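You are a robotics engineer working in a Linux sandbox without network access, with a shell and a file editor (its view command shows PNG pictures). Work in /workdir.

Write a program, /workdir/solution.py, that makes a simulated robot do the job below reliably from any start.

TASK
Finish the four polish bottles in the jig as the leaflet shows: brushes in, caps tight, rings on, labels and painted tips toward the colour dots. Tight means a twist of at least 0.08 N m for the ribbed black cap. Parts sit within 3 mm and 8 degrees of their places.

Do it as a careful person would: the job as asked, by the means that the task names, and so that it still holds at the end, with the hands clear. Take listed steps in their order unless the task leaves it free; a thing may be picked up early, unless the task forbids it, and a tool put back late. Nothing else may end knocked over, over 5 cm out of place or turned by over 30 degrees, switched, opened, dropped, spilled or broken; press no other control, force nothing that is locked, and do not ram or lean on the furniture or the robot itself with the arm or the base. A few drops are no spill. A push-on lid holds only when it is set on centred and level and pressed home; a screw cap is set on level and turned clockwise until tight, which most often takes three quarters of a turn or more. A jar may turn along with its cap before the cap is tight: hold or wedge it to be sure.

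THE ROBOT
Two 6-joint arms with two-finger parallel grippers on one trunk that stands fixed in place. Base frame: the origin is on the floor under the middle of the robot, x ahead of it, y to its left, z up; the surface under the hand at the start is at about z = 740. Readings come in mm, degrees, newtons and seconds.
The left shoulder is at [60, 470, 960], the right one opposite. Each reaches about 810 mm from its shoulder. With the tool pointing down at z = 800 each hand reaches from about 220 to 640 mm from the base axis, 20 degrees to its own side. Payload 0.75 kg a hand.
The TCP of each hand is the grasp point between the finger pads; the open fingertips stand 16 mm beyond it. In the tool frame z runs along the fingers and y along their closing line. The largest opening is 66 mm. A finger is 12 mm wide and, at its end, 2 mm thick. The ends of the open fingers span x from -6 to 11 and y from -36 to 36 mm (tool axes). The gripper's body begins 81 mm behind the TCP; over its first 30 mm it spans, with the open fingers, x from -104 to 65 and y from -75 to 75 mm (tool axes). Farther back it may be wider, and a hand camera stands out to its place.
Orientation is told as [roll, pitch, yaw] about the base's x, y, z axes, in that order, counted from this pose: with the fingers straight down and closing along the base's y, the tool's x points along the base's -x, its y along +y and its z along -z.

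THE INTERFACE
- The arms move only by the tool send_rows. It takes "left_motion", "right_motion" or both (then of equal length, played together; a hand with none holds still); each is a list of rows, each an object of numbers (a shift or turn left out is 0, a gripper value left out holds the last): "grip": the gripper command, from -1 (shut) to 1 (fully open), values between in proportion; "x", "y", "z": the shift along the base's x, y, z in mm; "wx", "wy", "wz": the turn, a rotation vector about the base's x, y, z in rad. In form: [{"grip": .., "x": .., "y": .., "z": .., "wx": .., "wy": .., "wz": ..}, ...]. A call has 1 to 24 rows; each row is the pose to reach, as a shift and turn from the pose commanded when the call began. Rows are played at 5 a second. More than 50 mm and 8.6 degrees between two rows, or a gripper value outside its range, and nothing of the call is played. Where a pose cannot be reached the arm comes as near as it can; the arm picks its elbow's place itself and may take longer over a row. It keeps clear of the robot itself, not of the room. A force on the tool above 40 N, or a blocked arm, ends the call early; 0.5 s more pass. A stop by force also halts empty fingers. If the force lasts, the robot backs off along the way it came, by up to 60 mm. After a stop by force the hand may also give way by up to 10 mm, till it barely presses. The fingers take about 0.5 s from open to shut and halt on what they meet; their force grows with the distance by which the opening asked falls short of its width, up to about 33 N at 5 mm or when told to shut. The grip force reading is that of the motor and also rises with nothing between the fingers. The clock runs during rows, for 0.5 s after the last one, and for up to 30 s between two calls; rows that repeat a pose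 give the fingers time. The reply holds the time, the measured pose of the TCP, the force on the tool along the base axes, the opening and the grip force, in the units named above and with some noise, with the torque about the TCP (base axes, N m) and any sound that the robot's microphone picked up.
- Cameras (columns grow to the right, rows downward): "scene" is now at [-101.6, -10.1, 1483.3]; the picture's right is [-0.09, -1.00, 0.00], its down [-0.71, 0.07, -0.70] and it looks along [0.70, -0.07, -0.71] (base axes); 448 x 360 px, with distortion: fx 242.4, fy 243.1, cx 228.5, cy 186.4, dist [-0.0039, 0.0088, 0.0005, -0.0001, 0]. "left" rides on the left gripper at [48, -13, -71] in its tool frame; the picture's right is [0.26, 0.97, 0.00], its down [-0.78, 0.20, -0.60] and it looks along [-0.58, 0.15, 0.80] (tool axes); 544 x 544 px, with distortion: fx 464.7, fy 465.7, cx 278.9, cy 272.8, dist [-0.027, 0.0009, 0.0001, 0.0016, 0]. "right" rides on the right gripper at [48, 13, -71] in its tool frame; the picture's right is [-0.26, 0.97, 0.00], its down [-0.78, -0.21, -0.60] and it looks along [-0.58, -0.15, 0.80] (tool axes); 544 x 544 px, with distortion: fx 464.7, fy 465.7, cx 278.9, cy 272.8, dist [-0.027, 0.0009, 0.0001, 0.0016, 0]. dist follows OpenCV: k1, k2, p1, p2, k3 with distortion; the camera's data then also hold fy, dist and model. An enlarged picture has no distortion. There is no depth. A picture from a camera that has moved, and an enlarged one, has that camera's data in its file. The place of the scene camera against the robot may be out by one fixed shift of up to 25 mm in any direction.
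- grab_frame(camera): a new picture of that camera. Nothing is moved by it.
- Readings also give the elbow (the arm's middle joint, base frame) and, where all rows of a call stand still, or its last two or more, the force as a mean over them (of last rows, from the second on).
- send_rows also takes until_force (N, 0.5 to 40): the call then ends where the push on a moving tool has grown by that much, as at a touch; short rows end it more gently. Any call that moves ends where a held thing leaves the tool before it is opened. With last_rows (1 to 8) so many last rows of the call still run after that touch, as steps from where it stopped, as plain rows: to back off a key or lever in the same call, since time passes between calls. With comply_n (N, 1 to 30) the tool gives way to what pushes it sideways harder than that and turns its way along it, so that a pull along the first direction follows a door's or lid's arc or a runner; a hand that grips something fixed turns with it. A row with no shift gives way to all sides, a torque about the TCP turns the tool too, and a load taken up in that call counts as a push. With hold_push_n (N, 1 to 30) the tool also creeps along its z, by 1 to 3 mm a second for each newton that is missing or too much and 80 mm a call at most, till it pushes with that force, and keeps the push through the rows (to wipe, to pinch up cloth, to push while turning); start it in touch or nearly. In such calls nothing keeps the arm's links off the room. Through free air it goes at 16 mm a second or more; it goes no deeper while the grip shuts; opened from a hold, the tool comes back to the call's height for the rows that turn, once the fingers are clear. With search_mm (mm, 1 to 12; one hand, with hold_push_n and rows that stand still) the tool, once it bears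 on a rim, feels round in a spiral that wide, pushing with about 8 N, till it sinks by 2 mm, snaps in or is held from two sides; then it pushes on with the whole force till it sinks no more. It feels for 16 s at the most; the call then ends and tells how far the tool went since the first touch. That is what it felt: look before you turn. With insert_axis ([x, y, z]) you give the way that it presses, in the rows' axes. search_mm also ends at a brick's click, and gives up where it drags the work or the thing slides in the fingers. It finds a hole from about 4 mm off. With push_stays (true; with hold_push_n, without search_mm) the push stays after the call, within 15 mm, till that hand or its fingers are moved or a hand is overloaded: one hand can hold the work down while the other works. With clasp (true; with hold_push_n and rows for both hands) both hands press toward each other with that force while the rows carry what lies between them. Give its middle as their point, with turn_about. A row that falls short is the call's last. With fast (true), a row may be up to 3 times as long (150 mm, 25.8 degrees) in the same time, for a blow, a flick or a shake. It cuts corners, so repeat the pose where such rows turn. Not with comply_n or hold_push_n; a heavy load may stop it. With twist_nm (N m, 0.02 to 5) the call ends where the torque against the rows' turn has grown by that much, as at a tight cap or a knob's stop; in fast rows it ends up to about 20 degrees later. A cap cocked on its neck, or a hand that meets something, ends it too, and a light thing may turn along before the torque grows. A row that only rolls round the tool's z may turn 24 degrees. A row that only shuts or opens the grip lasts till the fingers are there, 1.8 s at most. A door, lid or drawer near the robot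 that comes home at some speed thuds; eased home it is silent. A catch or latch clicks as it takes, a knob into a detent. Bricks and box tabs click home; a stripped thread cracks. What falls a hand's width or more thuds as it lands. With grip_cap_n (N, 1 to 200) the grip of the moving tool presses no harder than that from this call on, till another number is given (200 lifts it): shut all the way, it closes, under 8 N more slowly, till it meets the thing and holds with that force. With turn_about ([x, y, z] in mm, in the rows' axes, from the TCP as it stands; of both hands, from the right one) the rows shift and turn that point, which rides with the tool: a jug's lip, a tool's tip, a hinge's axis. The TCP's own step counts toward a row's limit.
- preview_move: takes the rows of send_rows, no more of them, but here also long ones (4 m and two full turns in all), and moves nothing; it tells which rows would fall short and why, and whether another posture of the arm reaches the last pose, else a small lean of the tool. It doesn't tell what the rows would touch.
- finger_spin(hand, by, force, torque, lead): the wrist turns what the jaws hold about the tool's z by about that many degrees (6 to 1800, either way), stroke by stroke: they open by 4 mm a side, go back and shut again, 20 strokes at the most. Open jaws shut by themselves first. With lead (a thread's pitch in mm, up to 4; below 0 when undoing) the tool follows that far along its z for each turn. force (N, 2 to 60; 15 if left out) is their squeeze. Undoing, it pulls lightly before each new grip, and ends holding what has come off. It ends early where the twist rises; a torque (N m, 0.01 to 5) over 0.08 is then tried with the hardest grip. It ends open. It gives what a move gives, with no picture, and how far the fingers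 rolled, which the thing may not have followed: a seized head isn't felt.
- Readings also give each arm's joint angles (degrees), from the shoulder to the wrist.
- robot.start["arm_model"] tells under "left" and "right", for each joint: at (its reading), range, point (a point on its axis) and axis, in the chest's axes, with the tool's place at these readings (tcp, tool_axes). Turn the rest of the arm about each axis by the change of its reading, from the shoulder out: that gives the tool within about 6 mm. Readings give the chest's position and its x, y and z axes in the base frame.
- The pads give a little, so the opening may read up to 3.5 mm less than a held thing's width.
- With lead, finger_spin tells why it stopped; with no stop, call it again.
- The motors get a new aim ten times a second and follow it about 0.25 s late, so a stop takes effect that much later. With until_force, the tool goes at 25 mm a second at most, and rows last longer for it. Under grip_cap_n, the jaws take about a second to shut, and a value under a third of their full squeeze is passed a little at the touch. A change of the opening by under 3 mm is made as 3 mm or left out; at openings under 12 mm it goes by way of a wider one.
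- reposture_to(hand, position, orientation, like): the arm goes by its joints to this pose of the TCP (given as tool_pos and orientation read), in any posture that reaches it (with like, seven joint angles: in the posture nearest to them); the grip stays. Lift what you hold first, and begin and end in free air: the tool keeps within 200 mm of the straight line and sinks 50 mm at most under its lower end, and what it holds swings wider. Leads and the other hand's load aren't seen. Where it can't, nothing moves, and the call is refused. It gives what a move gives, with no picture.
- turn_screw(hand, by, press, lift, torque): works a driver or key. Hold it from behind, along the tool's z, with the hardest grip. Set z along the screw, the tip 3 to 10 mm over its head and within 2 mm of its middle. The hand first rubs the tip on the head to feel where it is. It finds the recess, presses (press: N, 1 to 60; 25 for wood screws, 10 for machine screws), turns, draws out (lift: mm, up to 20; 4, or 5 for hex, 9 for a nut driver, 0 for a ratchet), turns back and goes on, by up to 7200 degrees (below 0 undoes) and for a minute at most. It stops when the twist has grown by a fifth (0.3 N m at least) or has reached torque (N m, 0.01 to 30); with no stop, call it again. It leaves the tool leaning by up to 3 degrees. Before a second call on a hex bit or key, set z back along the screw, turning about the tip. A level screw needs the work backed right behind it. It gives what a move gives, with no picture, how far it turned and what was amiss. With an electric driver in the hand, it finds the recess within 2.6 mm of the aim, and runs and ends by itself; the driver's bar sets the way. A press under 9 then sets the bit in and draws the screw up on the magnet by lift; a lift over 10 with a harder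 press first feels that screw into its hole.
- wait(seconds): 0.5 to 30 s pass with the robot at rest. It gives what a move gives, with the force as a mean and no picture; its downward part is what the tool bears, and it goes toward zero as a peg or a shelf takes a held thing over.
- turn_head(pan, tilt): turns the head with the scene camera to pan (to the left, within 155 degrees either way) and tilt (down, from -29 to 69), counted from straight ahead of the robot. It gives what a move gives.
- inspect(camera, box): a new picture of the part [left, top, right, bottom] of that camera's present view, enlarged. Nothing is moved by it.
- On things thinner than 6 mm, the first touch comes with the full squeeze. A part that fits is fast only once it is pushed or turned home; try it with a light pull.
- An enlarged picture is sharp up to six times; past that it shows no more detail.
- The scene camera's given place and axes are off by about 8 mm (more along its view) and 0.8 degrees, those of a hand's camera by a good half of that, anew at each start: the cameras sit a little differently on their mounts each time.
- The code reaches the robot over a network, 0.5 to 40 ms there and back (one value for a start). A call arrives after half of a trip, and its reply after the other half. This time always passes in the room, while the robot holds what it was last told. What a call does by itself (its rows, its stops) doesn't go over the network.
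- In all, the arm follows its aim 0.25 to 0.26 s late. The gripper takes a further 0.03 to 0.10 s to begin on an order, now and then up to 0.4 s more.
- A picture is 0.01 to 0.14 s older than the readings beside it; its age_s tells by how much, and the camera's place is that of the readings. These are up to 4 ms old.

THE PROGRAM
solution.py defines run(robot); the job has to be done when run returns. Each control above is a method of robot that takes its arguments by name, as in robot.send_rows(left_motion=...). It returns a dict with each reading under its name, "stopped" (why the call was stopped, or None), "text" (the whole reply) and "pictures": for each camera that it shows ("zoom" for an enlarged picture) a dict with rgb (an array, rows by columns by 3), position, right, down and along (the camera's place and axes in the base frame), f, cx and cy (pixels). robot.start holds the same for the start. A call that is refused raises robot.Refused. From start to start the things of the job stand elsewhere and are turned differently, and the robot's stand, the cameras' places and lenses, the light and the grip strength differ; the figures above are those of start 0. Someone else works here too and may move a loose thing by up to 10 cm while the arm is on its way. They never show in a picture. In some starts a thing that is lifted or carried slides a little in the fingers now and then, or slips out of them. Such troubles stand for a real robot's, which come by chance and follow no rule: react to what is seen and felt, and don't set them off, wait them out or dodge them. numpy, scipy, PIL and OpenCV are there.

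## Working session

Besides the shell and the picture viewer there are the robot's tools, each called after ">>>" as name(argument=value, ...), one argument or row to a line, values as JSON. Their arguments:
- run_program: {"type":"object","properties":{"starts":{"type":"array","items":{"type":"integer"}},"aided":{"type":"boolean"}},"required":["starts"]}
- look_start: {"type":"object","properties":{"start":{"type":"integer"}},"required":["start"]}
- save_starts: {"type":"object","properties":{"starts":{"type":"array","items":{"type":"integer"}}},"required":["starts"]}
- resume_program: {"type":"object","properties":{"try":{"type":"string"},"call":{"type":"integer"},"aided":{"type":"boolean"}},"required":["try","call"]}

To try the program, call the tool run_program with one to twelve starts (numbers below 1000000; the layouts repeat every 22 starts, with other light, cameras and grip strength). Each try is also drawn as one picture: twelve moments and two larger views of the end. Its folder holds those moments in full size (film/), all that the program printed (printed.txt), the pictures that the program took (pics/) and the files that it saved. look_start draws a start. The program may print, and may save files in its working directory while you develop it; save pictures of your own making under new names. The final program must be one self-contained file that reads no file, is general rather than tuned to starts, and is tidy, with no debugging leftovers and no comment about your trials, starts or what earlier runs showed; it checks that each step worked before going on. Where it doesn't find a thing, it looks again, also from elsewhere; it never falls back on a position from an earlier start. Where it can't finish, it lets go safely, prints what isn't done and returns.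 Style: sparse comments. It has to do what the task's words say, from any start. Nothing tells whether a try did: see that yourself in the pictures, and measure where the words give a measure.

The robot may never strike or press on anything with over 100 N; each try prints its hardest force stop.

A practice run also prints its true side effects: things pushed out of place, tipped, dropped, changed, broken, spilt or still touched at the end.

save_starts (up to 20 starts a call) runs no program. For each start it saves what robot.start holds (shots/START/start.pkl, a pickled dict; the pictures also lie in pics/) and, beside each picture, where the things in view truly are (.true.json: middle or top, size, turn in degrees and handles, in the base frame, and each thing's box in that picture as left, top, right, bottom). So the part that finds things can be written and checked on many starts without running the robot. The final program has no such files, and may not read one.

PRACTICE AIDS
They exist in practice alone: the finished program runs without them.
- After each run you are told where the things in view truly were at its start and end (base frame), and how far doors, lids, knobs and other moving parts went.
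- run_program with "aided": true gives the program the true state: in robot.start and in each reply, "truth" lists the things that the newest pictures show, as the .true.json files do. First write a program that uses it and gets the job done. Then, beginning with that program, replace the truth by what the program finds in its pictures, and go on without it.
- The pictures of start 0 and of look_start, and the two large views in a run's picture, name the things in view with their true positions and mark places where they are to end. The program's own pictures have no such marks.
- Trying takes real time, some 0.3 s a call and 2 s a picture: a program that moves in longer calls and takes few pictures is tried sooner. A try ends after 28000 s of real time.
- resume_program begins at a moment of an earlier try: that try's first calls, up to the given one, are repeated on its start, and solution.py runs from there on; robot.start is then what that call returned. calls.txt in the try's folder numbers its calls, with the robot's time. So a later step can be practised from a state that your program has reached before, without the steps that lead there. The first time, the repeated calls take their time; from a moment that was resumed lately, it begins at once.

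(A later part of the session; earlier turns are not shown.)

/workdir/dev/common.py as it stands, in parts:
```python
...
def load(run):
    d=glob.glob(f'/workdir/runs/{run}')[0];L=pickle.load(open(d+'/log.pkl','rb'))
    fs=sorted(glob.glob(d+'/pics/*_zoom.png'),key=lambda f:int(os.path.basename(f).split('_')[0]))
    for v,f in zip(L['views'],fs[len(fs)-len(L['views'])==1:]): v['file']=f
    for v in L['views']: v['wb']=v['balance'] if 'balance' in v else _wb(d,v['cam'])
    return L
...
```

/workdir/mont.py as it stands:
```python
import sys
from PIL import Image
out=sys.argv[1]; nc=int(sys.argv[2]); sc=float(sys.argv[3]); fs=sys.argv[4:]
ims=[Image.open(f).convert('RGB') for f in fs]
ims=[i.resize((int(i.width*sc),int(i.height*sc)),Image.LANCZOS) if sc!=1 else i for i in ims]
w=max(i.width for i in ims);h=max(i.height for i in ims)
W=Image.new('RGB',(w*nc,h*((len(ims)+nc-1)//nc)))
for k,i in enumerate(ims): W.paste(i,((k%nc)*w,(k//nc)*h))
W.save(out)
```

```bash
cd /workdir; cat src/40_space.py src/45_grasps.py; cat build.py
```

```text
# ---------------------------------------------------------------- free space

def fixture(*spans):
    return Body(Shape("fixture", [Solid(block(*spans))]), np.eye(4))


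STAND = fixture((-200, 188), (-700, 700), (700, 838))
CLUTTER = fixture((200, 800), (-500, 520), (700, 802))


def distances(points, bodies, far=30.0, floor=TABLE):
    """How far each point is from the table and the bodies, counted up to a limit."""
    cloud = points.reshape(-1, 3)
    d = np.minimum(cloud[:, 2] - floor, far)
    x, y, z = np.ascontiguousarray(cloud.T)
    for body in bodies:
        for solid in body.shape.solids:
            corners = apply(body.T, solid.points)
            low, high = corners.min(0) - far, corners.max(0) + far
            near = np.flatnonzero((z < high[2]) & (x > low[0]) & (x < high[0]) & (y > low[1]) & (y < high[1]))
            if len(near):
                d[near] = np.minimum(d[near], solid.distance(apply(inv(body.T), cloud[near])))
    return d.reshape(points.shape[:-1])


def carried(poses, points):
    return points @ np.swapaxes(poses[..., :3, :3], -1, -2) + poses[..., None, :3, 3]


def room(poses, points, bodies, far=30.0):
    """For each tool pose, the least distance of the points that ride on it."""
    return np.concatenate([distances(carried(poses[i:i + 200], points), bodies, far).min(-1)
                           for i in range(0, len(poses), 200)] + [[]])


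def poses_from(places, axes):
    T = np.zeros(np.broadcast_shapes(places.shape[:-1], axes.shape[:-2]) + (4, 4))
    T[..., :3, :3], T[..., :3, 3], T[..., 3, 3] = axes, places, 1
    return T


def raised(arm, q, height, bend=0.0):
    """Joint angles with the tool that much higher, drawn in as far as the reach and the elbow's least bend ask."""
    T = arm.tool(q)
    inward = -unit((T[:3, 3] - HAND * T[:3, 2] - arm.shoulder) * (1, 1, 0))
    for pull in (0, 4, 10, 20, 40):
        up = arm.joints(shifted(T, Z * height + inward * pull))
        if within_limits(up) and up[2] > min(bend, q[2] - 1):
            return up
    return q - np.degrees(height / 550) * np.eye(6)[1]


def route(arm, goal, points, groups, margin=22.0):
    """Corners of a low path to the joint angles that keeps clear of each group of bodies."""
    def rooms(poses):
        return np.array([room(poses, points, bodies) for bodies in groups])

    start, end = rooms(np.array([arm.tool(), arm.tool(goal)])).T[..., None] - 2
    heights = sorted(itertools.product((0, 25, 55, 90, 140), repeat=2), key=lambda h: max(h) + sum(h))
    best = (-np.inf, None)
    for first, second in heights:
        corners = np.array([arm.q, raised(arm, arm.q, first, 31), raised(arm, goal, second, 31), goal])
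        legs = [np.linspace(a, b, int(np.abs(b - a).max() / 2) + 2) for a, b in zip(corners, corners[1:])]
        poses = np.array([arm.tool(q) for q in np.vstack(legs)])
        run = np.r_[0, np.cumsum(norm(np.diff(carried(poses, circle(36, 16, 4)), axis=0)).max(1))]
        wanted = np.minimum(np.minimum(start + 0.25 * run, end + 0.25 * (run[-1] - run)), margin)
        upright = np.r_[np.ones(len(legs[0])), np.zeros(len(legs[1])), np.ones(len(legs[2]))] > 0
        wanted[:, upright] = np.minimum(np.minimum(start, end), 6)
        spare = np.min(rooms(poses) - wanted)
        if spare >= 0:
            return corners[1:]
        best = max(best, (spare, corners[1:]), key=lambda option: option[0])
    if best[0] < -12:
        raise Trouble("no clear path")
    return best[1]


POSTURES = np.array([aim(azimuth, tilt, roll) for tilt in (0, 12, 24, 36, 48, 58)
                     for azimuth in range(0, 360, 20 if tilt else 360) for roll in range(-180, 180, 20)])


def viewpoints(arm, at, distance):
    """Joint angles, tool poses and camera places from which a point shows between the fingers."""
    mount = arm.mount()
    sight = mount[:3, :3] @ unit(np.array([0, -0.12, 1]))
    eyes = at - distance * POSTURES @ sight
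    poses = poses_from(eyes - POSTURES @ mount[:3, 3], POSTURES)
    q = arm.joints(poses)
    keep = within_limits(q) & (np.abs(q[:, 3]) < 70) & (eyes[:, 2] > at[2] + 0.35 * distance)
    return q[keep], poses[keep], eyes[keep]


# ------------------------------------------------------------------ grasps

TILTS = np.arange(-135, 136, 9)
HOVER = 50.0
STAND_OFF = pose(Z * -45)


def pinches(shape, closings, width, holds):
    """Tool poses in the thing's frame for each closing line and each (contact, depth, cost)."""
    axes = np.array([turn(y * tilt) @ np.stack([np.cross(y, z), y, z], 1)
                     for y in closings for z in [X if abs(y[2]) > 0.5 else -Z]
                     for tilt in (around(9) if abs(y[2]) > 0.5 else TILTS)])
    found = []
    for contact, depth, cost in holds:
        tools = poses_from(np.array(contact) - axes @ (PAD[0], 0, depth), axes)
        points = carried(tools, finger_points(width + 1.5))
        clear = np.min([solid.distance(points).min(1) for solid in shape.solids], 0) > 0
        found.append((tools[clear], np.full(clear.sum(), width), np.full(clear.sum(), float(cost))))
    return found


@functools.cache
def grasps(kind):
    """Tool poses in the part's frame, the widths that they hold and how much they are to be avoided."""
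    def level(*azimuths):
        return [turn(Z * azimuth) @ X for azimuth in azimuths]

    if kind == "bottle":
        shape = bottle(None)
        found = (pinches(shape, level(*around(90)), 28.0, [(Z * 3, 9.5, 0), (Z * -3, 8, 0.2), (Z * 5, 12, 0.6)])
                 + pinches(shape, level(*around(15)), 12.4, [(Z * 18.5, 12, 2.0)])
                 + pinches(shape, (Z, -Z), 48.0, [(Z * 0, 9, 1.0)]))
    elif kind == "cap":
        found = (pinches(CAP, level(*around(15)), 19.8, [(Z * 5, 7, 0), (Z * 2, 11, 0.3)])
                 + pinches(CAP, (Z, -Z), 36.0, [(Z * 0, 10, 1.0)]))
        for tools, _, costs in found:
            costs += 1.5 * (angle(tools[:, :3, :3] @ (LENS - PAD), Z) < 10)  # seen end on, its tilt would not show
    elif kind == "ring":
        found = []
        for azimuth in range(-48, 49, 12):
            skew = abs(azimuth) / 70
            holds = [(Z * 0, 12.7, skew), (Z * 1.5, 13, skew + 0.5), (Z * 2.5, 14, skew + 1.2)]
            found += pinches(ring(None), level(azimuth, azimuth + 180), 28.0, holds)
        found += pinches(ring(None), (Y, -Y), 50.6, [((0, -11.3, 4), 10.5, 5.0)])
    else:
        found = pinches(BRUSH, level(*around(15)), 9.0, [(Z * 20.5, 11.5, 0), (Z * 21.5, 13, 0.4), (Z * 21, 14.5, 1.5)])
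        for tools, _, costs in found:
            costs += 3.5 * (tools[:, 2, 0] > 0.2)  # the head would hide the stem from the hand's camera
    return tuple(np.concatenate(column) for column in zip(*found))


def hand_points(opening):
    return np.vstack([finger_points(opening), HAND_BODY])


def hull(points):
    return points[ConvexHull(points).vertices]


def hemmed(tools, costs, bodies, points=HAND_BODY[::3]):
    """The costs of tool poses, raised where the back of the hand comes near something."""
    ok = np.isfinite(costs)
    spare = room(tools[ok], points, bodies, 20)
    costs[ok] += np.where(spare < 6, np.inf, 2 * ramp(spare, 20, 6))
    return costs


def strain(arm, tools, rise=25.0):
    """How awkward tool poses are; infinite if they, or those somewhat above, are out of reach."""
    q, above = arm.joints(tools), arm.joints(shifted(tools, Z * np.array(rise)[..., None]))
    spare = np.minimum(q - JOINT_LOW, JOINT_HIGH - q)
    tilt = angle(tools[..., :3, 2], -Z)
    cost = (ramp(spare, 15, 0).sum(-1) + 2 * ramp(above[..., 2], 38, 24) + (tilt / 50) ** 2
            + ramp(tools[..., 2, 0], 0, -0.7) + np.abs(q[..., 5]) / 400 + np.abs(q[..., 3]) / 90)
    ok = within_limits(q) & within_limits(above) & (tilt < 75)
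    ok[ok] = (tools[ok][:, 2, :3] @ hull(hand_points(20)).T).min(1) + tools[ok][:, 2, 3] > TABLE + 1
    return np.where(ok, cost, np.inf)


def blindness(arm, tools):
    """How badly the hand's camera looks down on what the fingers hold."""
    slant = angle(tools[..., :3, :3] @ (arm.mount()[:3, 3] - PAD), Z)
    return np.where(slant > 62, np.inf, 2 * ramp(slant, 42, 62))


def crowding(tool, width, bodies, back):
    """The best opening for coming to a pose from that far back, and how tight it is; infinite if it hits."""
    best = (np.inf, None)
    poses = np.array([tool] + [shifted(tool, Z * 5 + back * share) for share in (0, 0.3, 0.6, 1)])
    for extra in (16, 8):
        opening = min(width + extra, 66)
        d = distances(carried(poses, hand_points(opening)), bodies, 12)
        if d.min() > 0.5:
            fine = len(finger_points(opening))
            cost = 1.5 * ramp(d[1:, :fine].min(), 5.5, 0) + 2 * ramp(d[:, fine:].min(), 12, 0) + 0.8 * (extra < 10)
            best = min(best, (cost, opening), key=lambda option: option[0])
            if cost < 0.8:
                break
    return best


def resting(part, spot, R):
    T = pose((*spot, 0), R)
    return shifted(T, Z * (TABLE - apply(T, part.shape.points)[:, 2].min()))


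def stages(part, spots):
    """Poses in which a part can be put down for a new grasp."""
    kinds = [np.eye(3)] * (part.kind != "brush")
    if part.kind == "cap" and part.T[2, 2] < -0.7:
        kinds.append(turn(X * 180))
    if part.kind == "brush" or (part.kind != "ring" and part.T[2, 2] < 0.7):
        lowest = min(range(4), key=lambda k: quarter(part.T, k)[2, 0])
        kinds.append(turn(Y * 90) @ turn(Z * -90 * lowest))
    return np.array([resting(part, spot, turn(Z * yaw) @ R) for spot in spots for R in kinds for yaw in around(18)])


class Move:
    """One grasp and the pose to which it carries the part."""

    def __init__(self, arm, reach, grasp, width, opening, target, final, cost):
        self.arm, self.reach, self.grasp, self.width, self.opening = arm, reach, grasp, width, opening
        self.target, self.final, self.cost = target, final, cost


def plan_move(arm, part, goals, spots, bodies, rise, slant=0.0, direct=True):
    """The first move of the cheapest way to one of the goals, or None. The grasp may be askew by the slant."""
    tools, widths, flaws = grasps(part.kind)
    if max(part.tries, part.grasped) > 3:  # after failures, other directions get their turn
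        flaws = flaws + 1 + np.sin(tools[:, :3, 2] @ np.random.default_rng(part.tries + part.grasped).normal(0, 3, 3))
    askew = [np.eye(4)] if not slant else [inv(part.T) @ moved(part.T, np.r_[0, 0, 0, axis * slant])
                                           for axis in (X, -X, Y, -Y, Z, -Z)]
    targets = np.concatenate([goals, stages(part, spots).reshape(-1, 4, 4)])
    final = np.arange(len(targets)) < len(goals)
    poses = targets[:, None] @ tools
    heights, weights = np.where(final, HOVER, 25)[:, None], np.where(final, 1.5, 0.7)[:, None]
    placing = hemmed(poses, weights * strain(arm, poses, heights), bodies)
    placing[final] += blindness(arm, poses[final])
    onward = np.where(final, 0, np.inf)
    for _ in range(2):
        onward[~final] = (placing[~final] + flaws + (placing + onward[:, None]).min(0)).min(1) + 2.5
    if not direct:
        onward[final] = np.inf
    placing = placing + onward[:, None]
    poses = part.T @ np.array(askew)[:, None] @ tools
    picking = np.where(within_limits(arm.joints(poses @ STAND_OFF)), strain(arm, poses, rise) + flaws, np.inf)
    total = picking + placing.min(0)
    best = None
    for variant, i in zip(*np.unravel_index(np.argsort(total, axis=None)[:500], total.shape)):
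        if total[variant, i] >= (best.cost if best else np.inf):
            break
        reach = askew[variant] @ tools[i]
        tool = part.T @ reach
        tight, opening = crowding(tool, widths[i] + slant / 3, bodies, -tool[:3, 2] * 40)
        for k in np.argsort(placing[:, i])[:6 * (opening is not None)]:
            cost = picking[variant, i] + tight + placing[k, i]
            if cost < (best.cost if best else np.inf):
                cost += crowding(targets[k] @ tools[i], widths[i] - 6, bodies, Z * 40)[0]
            if cost < (best.cost if best else np.inf):
                best = Move(arm, reach, tools[i], widths[i], opening, targets[k], final[k], cost)
    return best


# ------------------------------------------------------- drawing the jig near

SHOULDERS = np.array([(60, 470), (60, -470)])
JIG_RIM = np.vstack([grid(np.linspace(-150, 150, 9), (-33, 33)), grid((-150, 150), (0,))])


def plane(states, points):
    """Points of the jig for states of x, y and yaw in radians."""
    c, s = np.cos(states[..., None, 2]), np.sin(states[..., None, 2])
    x, y = points[..., 0], points[..., 1]
    return np.stack([c * x - s * y, s * x + c * y], -1) + states[..., None, :2]


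def state_of(T):
    return np.r_[T[:2, 3], np.radians(heading(T[:3, 0]))]


def remoteness(states):
    """By how many millimetres the jig misses a place where the arms can work upright over all its pockets."""
    pockets = plane(states, POCKETS)
    reach = norm(pockets[..., None, :] - SHOULDERS)
    return (np.maximum(reach.min(-1).max(-1) - 555, 0) + np.maximum(reach.max((-1, -2)) - 645, 0)
            + np.maximum(305 - pockets[..., 0].min(-1), 0))


def dragged(states, pins, ends, spin_radius, steps=10):
    """The states through which the jig slides while a pin in it is drawn straight to a point."""
    track = []
    for left in range(steps, 0, -1):
        arm = plane(states, pins[:, None])[:, 0] - states[:, :2]
        step = (ends - states[:, :2] - arm) / left
        shift = ((spin_radius ** 2 * step + arm * np.sum(arm * step, 1, keepdims=True))
                 / (spin_radius ** 2 + np.sum(arm ** 2, 1, keepdims=True)))
        states = states + np.c_[shift, (arm[:, 0] * shift[:, 1] - arm[:, 1] * shift[:, 0]) / spin_radius ** 2]
        track.append(states)
    return np.array(track)


def clearance_from(bodies):
    """A function that tells, for states of the jig, how far it is from the bodies."""
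    taken = np.ones((300, 400), np.uint8)
    for body in bodies:
        for solid in body.shape.solids:
            stamp(taken, (apply(body.T, solid.points)[:, 1::-1] + (600, 0)) / 3, 0)
    free = 3 * (cv2.distanceTransform(taken, cv2.DIST_L2, 3) - cv2.distanceTransform(1 - taken, cv2.DIST_L2, 3))

    def clearance(states):
        cells = np.int32((plane(states, JIG_RIM) + (0, 600)) / 3 + 0.5)
        return free[np.clip(cells[..., 0], 0, 299), np.clip(cells[..., 1], 0, 399)].min(-1)

    return clearance


def cheapest(states, costs, count=30):
    """The numbers of the cheapest states that differ from each other, the best first."""
    order = np.argsort(costs)
    _, distinct = np.unique(np.round(states[order] / (35, 35, 0.3)), axis=0, return_index=True)
    return order[np.sort(distinct)[:count]]


def plan_pull(T, slots, bodies):
    """The first of the pulls that bring the jig near: the arm's number, the pocket and where it is drawn to."""
    clearance = clearance_from(bodies)
    steps = np.vstack([circle(length, 0, 24) for length in (30, 55, 85, 120, 160, 200)])[:, :2]
    states, spent, firsts, best = state_of(T)[None], np.zeros(1), None, (np.inf, None)
    for _ in range(4):
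        parent, slot, step = np.int32(grid(range(len(states)), slots, range(len(steps)))).T
        starts = plane(states[parent], POCKETS[slot, None])[:, 0]
        ends = starts + steps[step]
        reach = np.maximum(*(norm(points[:, None] - SHOULDERS) for points in (starts, ends)))
        keep = (reach.min(1) < 650) & (starts[:, 0] > 222) & (ends[:, 0] > 250) & (ends[:, 0] < 580)
        parent, slot, step, ends, reach = (column[keep] for column in (parent, slot, step, ends, reach))
        tracks = np.array([dragged(states[parent], POCKETS[slot], ends, radius) for radius in (80, 110)])
        wanted = np.minimum(clearance(states)[parent] + np.outer(np.linspace(0, 0.2, 10), norm(steps[step])), 18)
        squeeze = np.maximum(wanted - clearance(tracks), 0).mean(1).max(0)
        spent = (spent[parent] + 12 + 0.04 * norm(steps[step]) + 12 * squeeze + 0.3 * np.maximum(reach.min(1) - 600, 0)
                 + 40 * np.abs(tracks[0, -1, :, 2] - tracks[1, -1, :, 2]))
        firsts = np.c_[reach.argmin(1), slot, ends] if firsts is None else firsts[parent]
        states = tracks[:, -1].mean(0)
        total = spent + 1.5 * remoteness(states)
        beam = cheapest(states, total)
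        if not len(beam):
            break
        best = min(best, (total[beam[0]], firsts[beam[0]]), key=lambda option: option[0])
        states, spent, firsts = states[beam], spent[beam], firsts[beam]
    if best[1] is None:
        raise Trouble("the jig is out of reach")
    return int(best[1][0]), int(best[1][1]), best[1][2:]
import sys,glob,os
src=''.join(open(f).read() for f in sorted(glob.glob('/workdir/src/[0-9]*.py')))
if sys.argv[1:]: src=src.replace('        self.poses = [moved(self.T, slip) for slip in slips]\n','        self.poses = [moved(self.T, slip) for slip in slips]\n        self.points, self.source, self.good = points, source, good\n')
for extra in sys.argv[1:]: src+='\n\n'+open('/workdir/dev/'+extra+'.py').read()
open('/workdir/solution.py','w').write(src)
compile(src,'solution.py','exec');print(len(src.splitlines()),'lines')
```

```bash
cd /workdir; ls runs/070_start2319/film; P=runs/070_start2319/pics; ls $P | grep png | sed 's/_.*//' | sort -n | awk '$1<=200' | tr '\n' ' '; F=runs/070_start2319/film; python3 mont.py m1.png 2 1.4 $(ls $F/*.png | head -4)
```

```text
00_0s.png
01_85s.png
02_142s.png
03_293s.png
04_463s.png
05_794s.png
06_979s.png
07_1339s.png
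08_1652s.png
09_2254s.png
10_2632s.png
11_2938s.png
000 000 000 004 005 009 011 014 019 026 028 032 035 039 040 041 042 043 044 045 049 067 068 071 089 090 094 098 100 104 106 109 113 115 118 122 135 153 155 158 160 165 176 194 196 198 
```

View /workdir/m1.png

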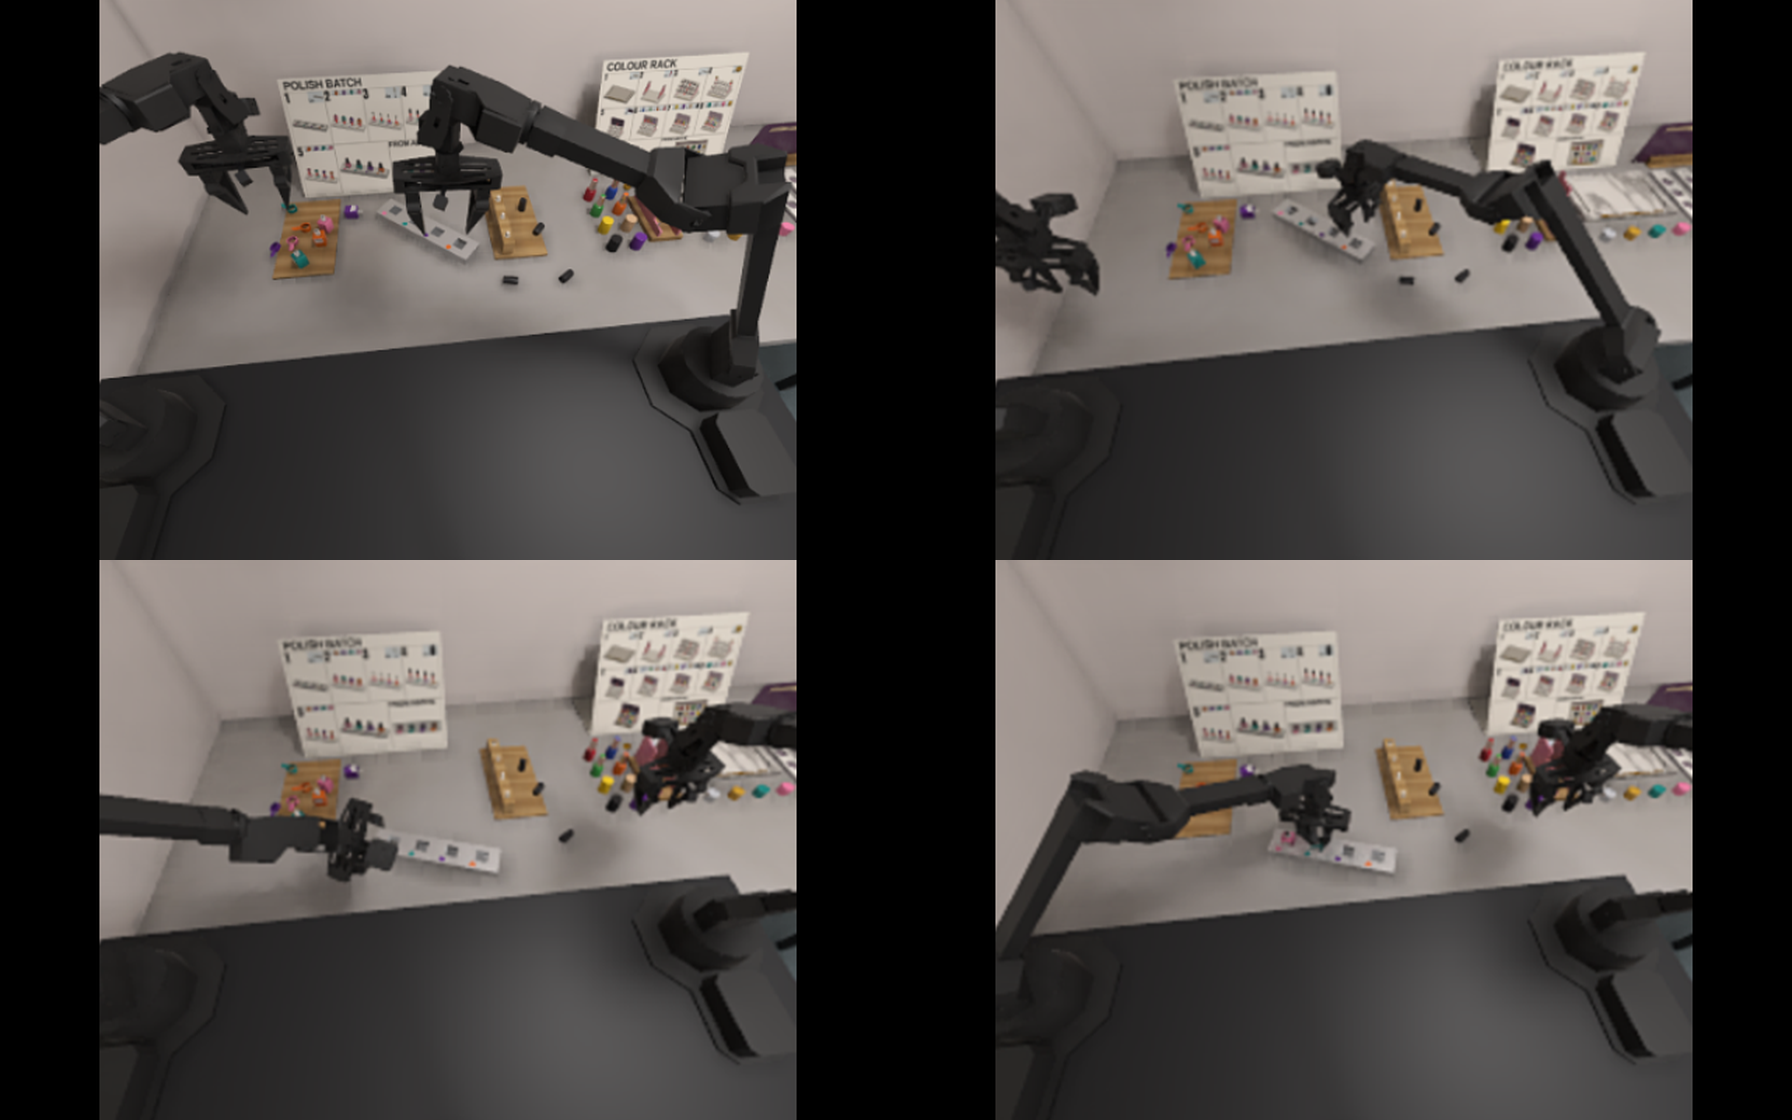

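```bash
cd /workdir; P=runs/070_start2319/pics; python3 mont.py m1.png 4 0.75 $(for i in 042 043 044 045 049 067 068 071 089 090 094 106; do echo $P/${i}_zoom.png; done); sed -n 46,92p runs/070_start2319/calls.txt | tr '\n' ';'; python3 - <<'E'
import json
for s in (9,):
    import glob
    for f in glob.glob(f'shots/{s}/pics/*scene*.true.json'):
        for t in json.load(open(f)) if isinstance(json.load(open(f)),list) else json.load(open(f)).get('things',[]):
            if 'cap' in t.get('name','') or 'jig' in t.get('name',''): print(t)
E
```

```text
46 97.4 s send_rows;47 98.8 s send_rows;48 99.6 s send_rows;49 101.1 s send_rows;50 102.2 s send_rows;51 105.4 s send_rows;52 105.4 s inspect;53 105.4 s inspect;54 111.6 s send_rows;55 111.6 s inspect;56 113.3 s send_rows;57 114.8 s send_rows;58 116.5 s send_rows;59 118.2 s send_rows;60 119.8 s send_rows;61 121.1 s send_rows;62 122.4 s send_rows;63 123.8 s send_rows;64 125.1 s send_rows;65 126.4 s send_rows;66 127.1 s send_rows;67 128.7 s send_rows;68 129.8 s send_rows;69 134.5 s send_rows;70 134.5 s inspect;71 134.6 s inspect;72 140.3 s send_rows;73 141.8 s send_rows;74 141.8 s inspect;75 147.4 s send_rows;76 150.3 s send_rows;77 150.3 s inspect;78 152.2 s send_rows;79 152.2 s inspect;80 157.5 s send_rows;81 160.8 s send_rows;82 160.9 s inspect;83 162.5 s send_rows;84 162.5 s inspect;85 168.0 s send_rows;86 168.9 s send_rows;87 169.0 s inspect;88 172.8 s send_rows;89 176.8 s send_rows;90 176.8 s inspect;91 181.6 s send_rows;92 181.6 s inspect;{'name': 'capping jig', 'centre': [555.0, -5.0, 752.0], 'size': [300.0, 66.0, 25.0], 'yaw': -131.0, 'tilt': 0, 'foot_top_z': [740.0, 765.0], 'box': [224, 158, 279, 200]}
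{'name': 'ribbed black cap', 'centre': [520.0, -306.0, 758.0], 'size': [20.0, 20.0, 36.0], 'yaw': 51.0, 'tilt': 90, 'foot_top_z': [748.0, 768.0], 'box': [310, 183, 319, 191]}
{'name': 'ribbed black cap', 'centre': [368.0, -200.0, 750.0], 'size': [20.0, 20.0, 36.0], 'yaw': 169.0, 'tilt': 90, 'foot_top_z': [738.0, 763.0], 'box': [289, 210, 299, 217]}
{'name': 'ribbed black cap', 'centre': [609.0, -281.0, 766.0], 'size': [20.0, 20.0, 36.0], 'yaw': -90.0, 'tilt': 0, 'foot_top_z': [748.0, 784.0], 'box': [304, 168, 309, 176]}
{'name': 'ribbed black cap', 'centre': [365.0, -342.0, 750.0], 'size': [20.0, 20.0, 36.0], 'yaw': -144.0, 'tilt': 90, 'foot_top_z': [739.0, 761.0], 'box': [324, 213, 334, 221]}
```

View /workdir/m1.png

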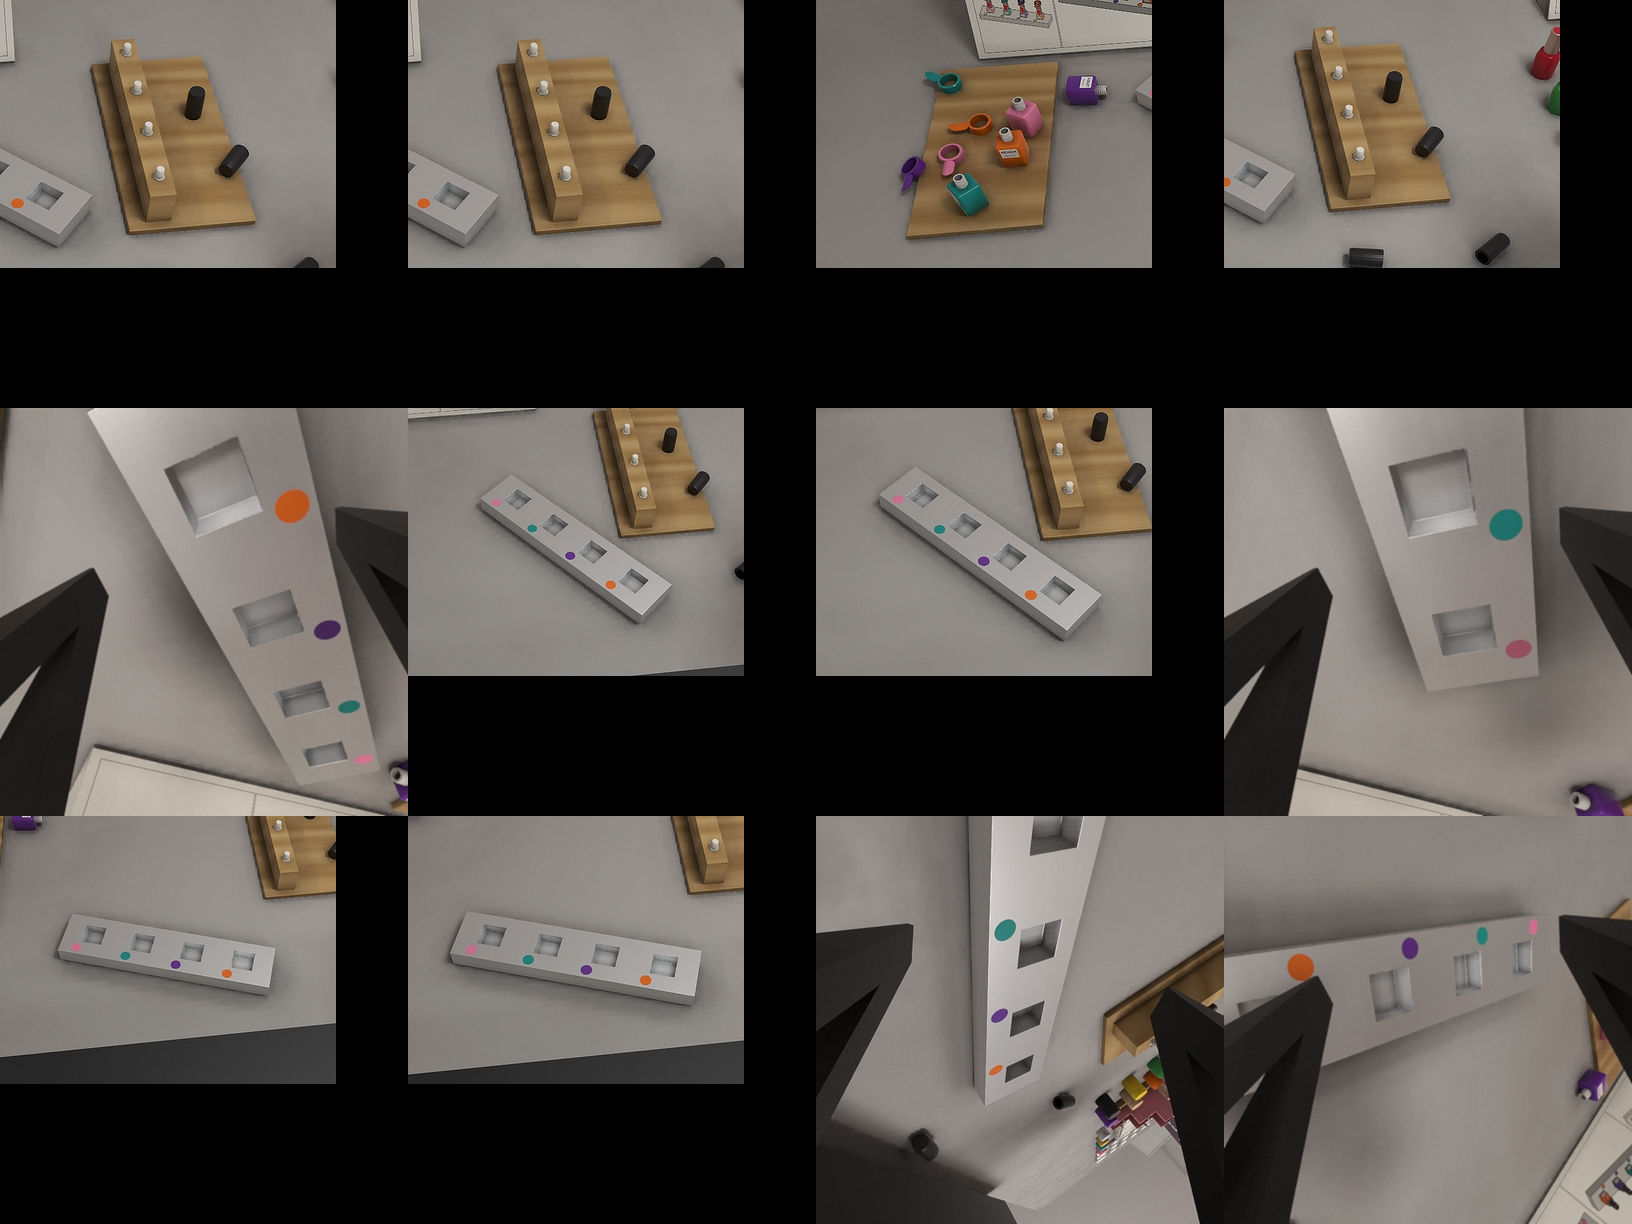

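```bash
cd /workdir; cat dev/simpull.py; cat dev/pulls.py; ls shots | tr '\n' ' '; cat layouts.txt | head -30
```

```text
import sys,re; sys.path.insert(0,'/workdir/dev')
exec(open('/workdir/dev/common.py').read())
part,parts=map(int,sys.argv[1:3])
runs=[d for d in sorted(glob.glob('runs/0[56][0-9]_*')+glob.glob('runs/04[5-9]_*')) if os.path.exists(d+'/log.txt')]
RIM=skin((-150,150),(-33,33),(0,1),4)[:,:2]
for d in runs[part::parts]:
    m=re.search(r'\[(\d+) .*== prepare',open(d+'/log.txt').read())
    if not m: continue
    try: B=state(os.path.basename(d),int(m[1]))
    except Exception as e: continue
    bodies=B.loose()+[STAND]; s=int(d.split('start')[1]); out=f'{os.path.basename(d)} L{s%22}'
    t0=time.time()
    for rad in (85,105):
        st=state_of(B.jig.T); n=0; least=99
        while remoteness(st)>(20 if n else 30) and n<7:
            _,slot,end=plan_pull(poses_of([st])[0],range(4),bodies); tr=dragged(st[None],POCKETS[[slot]],end[None],rad,20)[:,0]; st=tr[-1]; n+=1
            pts=plane(tr,RIM).reshape(-1,2); least=min(least,distances(np.c_[pts,np.full(len(pts),745.)],bodies,40,-np.inf).min())
        out+=f' | n {n} least {least:.0f} remote {remoteness(st):.0f}'
    print(out,f'{time.time()-t0:.0f}s',flush=True)
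exec(open('/workdir/dev/common.py').read())
rows=[]
for d in sorted(glob.glob('/workdir/runs/04[78]_*')+glob.glob('/workdir/runs/051*')):
    L=pickle.load(open(d+'/log.pkl','rb'))
    for n,k,r in L['moves']:
        a='left' if 'left_motion' in k else 'right'
        if n<200 and r[a+'_opening']<3 and r[a+'_tool_pos'][2]<785 and norm(np.array([k[a+'_motion'][c] for c in 'xy']))>12:
            rows.append([*r[a+'_tool_pos'],*r[a+'_contact_force'],norm(np.array(r[a+'_contact_force']))])
rows=np.array(rows); print(len(rows))
print('z',np.percentile(rows[:,2],[0,5,50,95,100])); print('F',np.percentile(rows[:,6],[50,90,99,100]))
print(rows[np.argsort(-rows[:,6])[:10]])
0 1 10 11 12 13 14 15 16 17 18 19 2 20 21 3 4 5 6 7 8 9 -- 0
   bottle board [576.0, 310.0, 744.0] [150.0, 270.0, 8.0] -90.0 0 
   bottle brush [675.0, -209.0, 778.0] [12.0, 12.0, 52.0] -90.0 0 
   brush board [576.0, -245.0, 765.0] [140.0, 270.0, 50.0] -90.0 0 
   capping jig [527.0, 71.0, 752.0] [300.0, 66.0, 25.0] -37.0 0 
   orange swatch ring [538.0, 293.0, 753.0] [28.0, 50.0, 11.0] -14.0 0 
   pink swatch ring [542.0, 348.0, 753.0] [28.0, 50.0, 11.0] -90.0 0 
   purple swatch ring [476.0, 348.0, 753.0] [28.0, 50.0, 11.0] -90.0 0 
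   ribbed black cap [396.0, -312.0, 750.0] [20.0, 20.0, 36.0] -11.0 90 
   ribbed black cap [432.0, -275.0, 755.0] [20.0, 20.0, 36.0] 119.0 72 
   ribbed black cap [446.0, -241.0, 758.0] [20.0, 20.0, 36.0] -25.0 90 
   ribbed black cap [530.0, -243.0, 758.0] [20.0, 20.0, 36.0] 138.0 90 
   square orange bottle [623.0, 296.0, 772.0] [28.0, 28.0, 48.0] 150.0 0 
   square pink bottle [625.0, 238.0, 772.0] [28.0, 28.0, 48.0] 152.0 0 
   square purple bottle [702.0, 277.0, 772.0] [28.0, 28.0, 48.0] 101.0 0 
   square teal bottle [477.0, 272.0, 772.0] [28.0, 28.0, 48.0] -90.0 0 
   teal swatch ring [713.0, 373.0, 753.0] [28.0, 50.0, 11.0] -60.0 20 
-- 1
   bottle brush [543.0, -209.0, 778.0] [12.0, 12.0, 52.0] -90.0 0 
   bottle brush [609.0, -209.0, 778.0] [12.0, 12.0, 52.0] -90.0 0 
   bottle brush [675.0, -209.0, 778.0] [12.0, 12.0, 52.0] -90.0 0 
   capping jig [538.0, 131.0, 752.0] [300.0, 66.0, 25.0] 13.0 0 
   orange swatch ring [608.0, 348.0, 753.0] [28.0, 50.0, 11.0] -90.0 0 
   pink swatch ring [542.0, 348.0, 753.0] [28.0, 50.0, 11.0] -90.0 0 
   purple swatch ring [476.0, 348.0, 753.0] [28.0, 50.0, 11.0] -90.0 0 
   ribbed black cap [427.0, -161.0, 750.0] [20.0, 20.0, 36.0] 153.0 90 
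   ribbed black cap [459.0, -339.0, 750.0] [20.0, 20.0, 36.0] -56.0 90 
   ribbed black cap [496.0, -156.0, 754.0] [20.0, 20.0, 36.0] 46.0 77 
   ribbed black cap [498.0, -295.0, 758.0] [20.0, 20.0, 36.0] 150.0 90 
   square orange bottle [543.0, 272.0, 772.0] [28.0, 28.0, 48.0] -90.0 0 
```

```bash
cd /workdir; nproc; ls runs | awk -F_ '{print $1}' | uniq -c | tail -22 | tr '\n' ' '; for d in runs/0[56]*; do [ -f $d/log.txt ] && echo -n "$(basename $d) "; done; echo; cat dev/log.py; cat dev/trace.py
```

```text
2
     11 049      12 050       1 051       1 052       1 053      10 054       1 055      12 056       4 057       1 058       1 059       6 060       8 061       1 062       1 063       1 064       1 065      12 066      12 067      10 068       1 069      12 070 051_start2018 055_start2032 057_start16 057_start18 057_start3 057_start8 060_start0 060_start13 060_start16 060_start18 060_start3 060_start8 061_start2112 061_start2115 061_start2117 061_start2120 061_start2122 061_start2125 061_start2128 061_start2130 062_start2117 063_start2128 064_start2128 065_start2128 066_start2201 066_start2202 066_start2204 066_start2206 066_start2207 066_start2209 066_start2211 066_start2212 066_start2214 066_start2215 066_start2217 066_start2219 069_start2237 
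import pickle, time, traceback, json, sys
np.set_printoptions(precision=2, suppress=True, linewidth=200)
LOG = dict(views=[], truth={}, n=0, t=0)
_out = open('log.txt', 'w')
_t0 = time.time()
def say(*a):
    print(f"[{LOG['n']} {LOG['t']:.0f}s v{len(LOG['views'])}]", *a, file=_out); _out.flush()
class Proxy:
    def __init__(s, robot):
        s.robot = robot; s.start = robot.start; s.Refused = robot.Refused; s.note(robot.start)
    def note(s, r):
        LOG['t'] = r.get('t', LOG['t'])
        if 'truth' in r: LOG['last'] = r['truth']
    def __getattr__(s, name):
        def call(**k):
            r = getattr(s.robot, name)(**k); LOG['n'] += 1; s.note(r)
            if name == 'send_rows': LOG.setdefault('moves', []).append((LOG['n'], {a: (b[-1] if a.endswith('motion') else b) for a, b in k.items()}, {a: b for a, b in r.items() if a not in ('pictures', 'text', 'truth')}))
            if r.get('stopped'): say('stopped:', r['stopped'])
            for l in r.get('text', '').splitlines():
                if 'sound' in l.lower() or 'hear' in l.lower(): say('text:', l[:200])
            return r
        return call
_look = Camera.look
def look(self, *a, **k):
    v = _look(self, *a, **k); v.n = len(LOG['views'])
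    d = dict(n=LOG['n'], cam=self.name, q=self.q, f=v.f, c=v.centre, T=v.T, opening=getattr(self, 'opening', None),
             tool=self.tool() if self.name != 'scene' else None, tag=sys._getframe(1).f_code.co_name, truth=LOG.get('last'), balance=self.balance)
    LOG['views'].append(d)
    return v
Camera.look = look
def record(view, f):
    if f is not None and f.count and hasattr(view, 'n'):
        m = f.source == 0; LOG['views'][view.n].setdefault('fits', []).append((f.shape.name, np.float32(view.project(f.points[m])), np.float32(f.good[m]), f.score))
_Fit = Fit.__init__
def _fit(self, views, *a, **k):
    _Fit(self, views, *a, **k)
    if sys._getframe(1).f_code.co_name not in ('at_rest', '<listcomp>', 'spot_board', 'fit_from', 'fit_at'): record(views[0], self)
Fit.__init__ = _fit
_detect = detect
def detect(views, *a, **k):
    f = _detect(views, *a, **k); record(views[0], f); return f
class _P(pickle.Pickler):
    def persistent_id(s, o):
        if isinstance(o, Proxy): return 'robot'
        if isinstance(o, (type, Shape)):
            for k, v in globals().items():
                if v is o and k[0] != '_' and (isinstance(o, Shape) or o.__module__ == Body.__module__): return k
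        if isinstance(o, View): return 'none'
class _U(pickle.Unpickler):
    def persistent_load(s, k): return s.robot if k == 'robot' else None if k == 'none' else globals()[k]
def save(B, name, quiet=False):
    with open(f"state_{LOG['n']}.pkl", 'wb') as f: _P(f).dump(B)
    if not quiet: say('==', name, 'real %.0f' % (time.time() - _t0)); dump()
def dump(): pickle.dump(LOG, open('log.pkl', 'wb'))
def restore(robot):
    """Resumes from the checkpoint named in dev/resume.txt if the robot's clock has run."""
    if robot.start['t'] < 1: return None
    run, n, _ = min((l.split() for l in open('/workdir/dev/resume.txt')), key=lambda l: abs(float(l[2]) - robot.start['t']))
    u = _U(open(f'/workdir/runs/{run}/state_{n}.pkl', 'rb')); u.robot = robot; B = u.load(); LOG['n'] = int(n)
    for arm in B.arms: arm.read(robot.start)
    return B
def traced(cls, name, show=lambda self, a, k, r: ''):
    f = getattr(cls, name)
    def g(self, *a, **k):
        r = f(self, *a, **k)
        text = show(self, a, k, r)
        if text is not None: say(name, text)
        return r
    setattr(cls, name, g)
def brief(T): return f"({T[0,3]:.1f},{T[1,3]:.1f},{T[2,3]:.1f}) yaw {heading(T[:3,0]):.0f} tilt {angle(T[:3,2],Z):.1f}"
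def nm(p): return f"{p.colour[:3]}-{p.kind}"
def truth(name, near=None, within=25):
    return [(t['centre'], t['yaw'], t['tilt']) for t in LOG.get('last', []) if name in t['name'] and (near is None or norm(np.array(t['centre']) - near) < within)]
def true_of(p, within=30): return truth({'cap': 'ribbed', 'brush': 'bottle brush', 'ring': f'{p.colour} swatch', 'bottle': f'{p.colour} bottle'}[p.kind], p.at, within if p.kind in ('cap', 'brush') else 999)
traced(Bench, 'find_jig', lambda s, a, k, r: brief(s.jig.T) + f' remote {remoteness(state_of(s.jig.T)):.0f} {truth("capping")}')
traced(Bench, 'sight_jig', lambda s, a, k, r: (f'{a[0].camera.name} FAILED' if not r else None if r.score > .7 and norm(gap(r.T, s.jig.T, apply(r.T, POCKETS[2]))[:3]) < 4 else f'{a[0].camera.name} {r.score:.2f} n{r.count} res {gap(r.T,s.jig.T)}'))
traced(Bench, 'find_boards', lambda s, a, k, r: ' | '.join(brief(b.T) for b in s.boards) + f' racked {sum(p.racked for p in s.parts)}')
traced(Bench, 'survey', lambda s, a, k, r: f'missing {[(x.name,x.tone,n) for x,n in s.missing()]}')
traced(Bench, 'search', lambda s, a, k, r: f'missing {[(x.name,x.tone,n) for x,n in s.missing()]}')
traced(Bench, 'locate', lambda s, a, k, r: f'{nm(a[0])} {brief(a[0].T)} views {len(a[0].views)} oriented {a[0].oriented} {true_of(a[0])}')
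traced(Bench, 'sight_fingers', lambda s, a, k, r: f'{a[0].name} {a[0].sighted} {a[0].errors[9:]}')
traced(Job, 'pull', lambda s, a, k, r: f'{a[0].name} slot {a[1]} to {a[2]}')
traced(Job, 'plan', lambda s, a, k, r: f'{nm(a[0])} {r.arm.name} final {r.final} cost {r.cost:.1f} w {r.width} open {r.opening:.0f} tilt {angle((a[0].T@r.reach)[:3,2],-Z):.0f}/{angle((r.target@r.grasp)[:3,2],-Z):.0f} to {brief(r.target)}')
traced(Job, 'twirl')
traced(Job, 'sight_seated', lambda s, a, k, r: None if a[1].kind != 'ring' else f'{r.score:.2f} n{r.count} {np.round(gap(r.T, a[2]), 1)} {r.cov[5, 5]:.1f} slant {angle(a[0].eye - a[1].at, Z):.0f} true {[wrap(t[1] - heading(s.jig.T[:3, 0])).round() for t in true_of(a[1])]}')
traced(Job, 'grasp', lambda s, a, k, r: f'{nm(a[0])} {brief(a[0].T)} opening {a[1].arm.opening} held {gap(a[1].arm.held,inv(a[1].grasp))[:3]}')
_sl = Job.sight_load
def sl(self, arm, view, *a):
    h = arm.held; r = _sl(self, arm, view, *a); record(view, r); d = gap(arm.held, h)
    say('sight_load', (f'{r.score:.2f} n{r.count} {np.round(d,1)}' + ' SLID' * bool(norm(d[:3]) > 4 or norm(d[3:]) > 6) if r else 'NONE'), view.camera.name * (view.camera is not arm))
    if a: say('  load tilt %.1f' % angle((arm.tool() @ arm.held)[:3, 2], Z), (arm.tool() @ arm.held)[:3, 3], truth({'cap': 'ribbed', 'brush': 'bottle brush'}.get(arm.load.kind, arm.load.colour), arm.tool()[:3, 3], 50))
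    return r
Job.sight_load = sl
traced(Job, 'lower', lambda s, a, k, r: f'short {r:.1f} miss {np.round(a[0].miss(a[1],a[2]),1)} F {a[0].force}')
traced(Job, 'rock', lambda s, a, k, r: str(r))
traced(Job, 'sight_stack', lambda s, a, k, r: 'FAILED' if r is None else None if norm((inv(s.jig.T)@r)[:3,3]-POCKETS[a[1]]-Z*8) < 2 else f'off jig {(inv(s.jig.T)@r)[:3,3]-POCKETS[a[1]]} yaw {heading((inv(s.jig.T)@r)[:3,0]):.1f}')
traced(Job, 'confirm', lambda s, a, k, r: f'OK {nm(a[0])} {a[0].slot} {true_of(a[0])} jig {truth("capping")}')
_nudge = Arm.nudge
def nudge(self, step, point=PAD, rows=1):
    T = self.tool(); r = _nudge(self, step, point, rows)
    if LOG.get('fine'): say('   ', sys._getframe(1).f_code.co_name, 'step', step[:3], 'went', gap(self.tool(), T, apply(T, point))[:3], 'push %.1f' % self.push(), 'F', self.force)
    return r
Arm.nudge = nudge
_settle = Arm.settle
def settle(self, T, point=PAD, *a, **k):
    n = LOG['n']; _settle(self, T, point, *a, **k); m = self.miss(T, point)
    if norm(m[:2]) > 1.3 or LOG.get('fine'): say('settle', LOG['n'] - n, np.round(m, 1))
Arm.settle = settle
traced(Job, 'sight_cap', lambda s, a, k, r: f'height {r[1][2,3]-r[0][2]:.1f} lean {angle(r[1][:3,2],Z):.0f} truth {truth("ribbed", r[0]+Z*35)} jig {truth("capping")}')
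_screw = Job.screw
def screw(self, arm, at):
    n = LOG['n']; r = _screw(self, arm, at)
    tw = [m[2][arm.name + '_moment'][2] for m in LOG['moves'] if m[0] > n]
    say('screw', '%.2f' % r, 'calls', len(tw), 'idle', tw[:5], 'median %.2f' % np.median(tw), 'last', tw[-9:]); return r
Job.screw = screw
traced(Job, 'stroke', lambda s, a, k, r: f'{r:.2f} q5 {a[0].q[5]:.0f}' if r else None)
_attempt = Job.attempt
def attempt(self, action, *a):
    try: r = _attempt(self, action, *a)
    except Exception: dump(); say('CRASH', traceback.format_exc()); raise
    if not r: say('TROUBLE', action.__name__, [x for x in a if isinstance(x, (str, int))], self.trouble)
    save(self, f'{action.__name__} {[x for x in a if isinstance(x, (str, int))]}', quiet=r and action.__name__ == 'advance' and not self.finished(*a))
    return r
Job.attempt = attempt
_Job, _run = Job, run
def run(robot):
    global Job
    robot = Proxy(robot); B = restore(robot)
    if B:
        for p in B.parts: p.views = []
        B.prepare = lambda: None
        _init = _Job.__init__
        _Job.__init__ = lambda self, robot: self.__dict__.update({k: v for k, v in B.__dict__.items() if k != 'prepare'})
        _Job.prepare = lambda self: None
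    _run(robot); say('END real %.0f cpu %.0f' % (time.time() - _t0, time.process_time())); dump()
```

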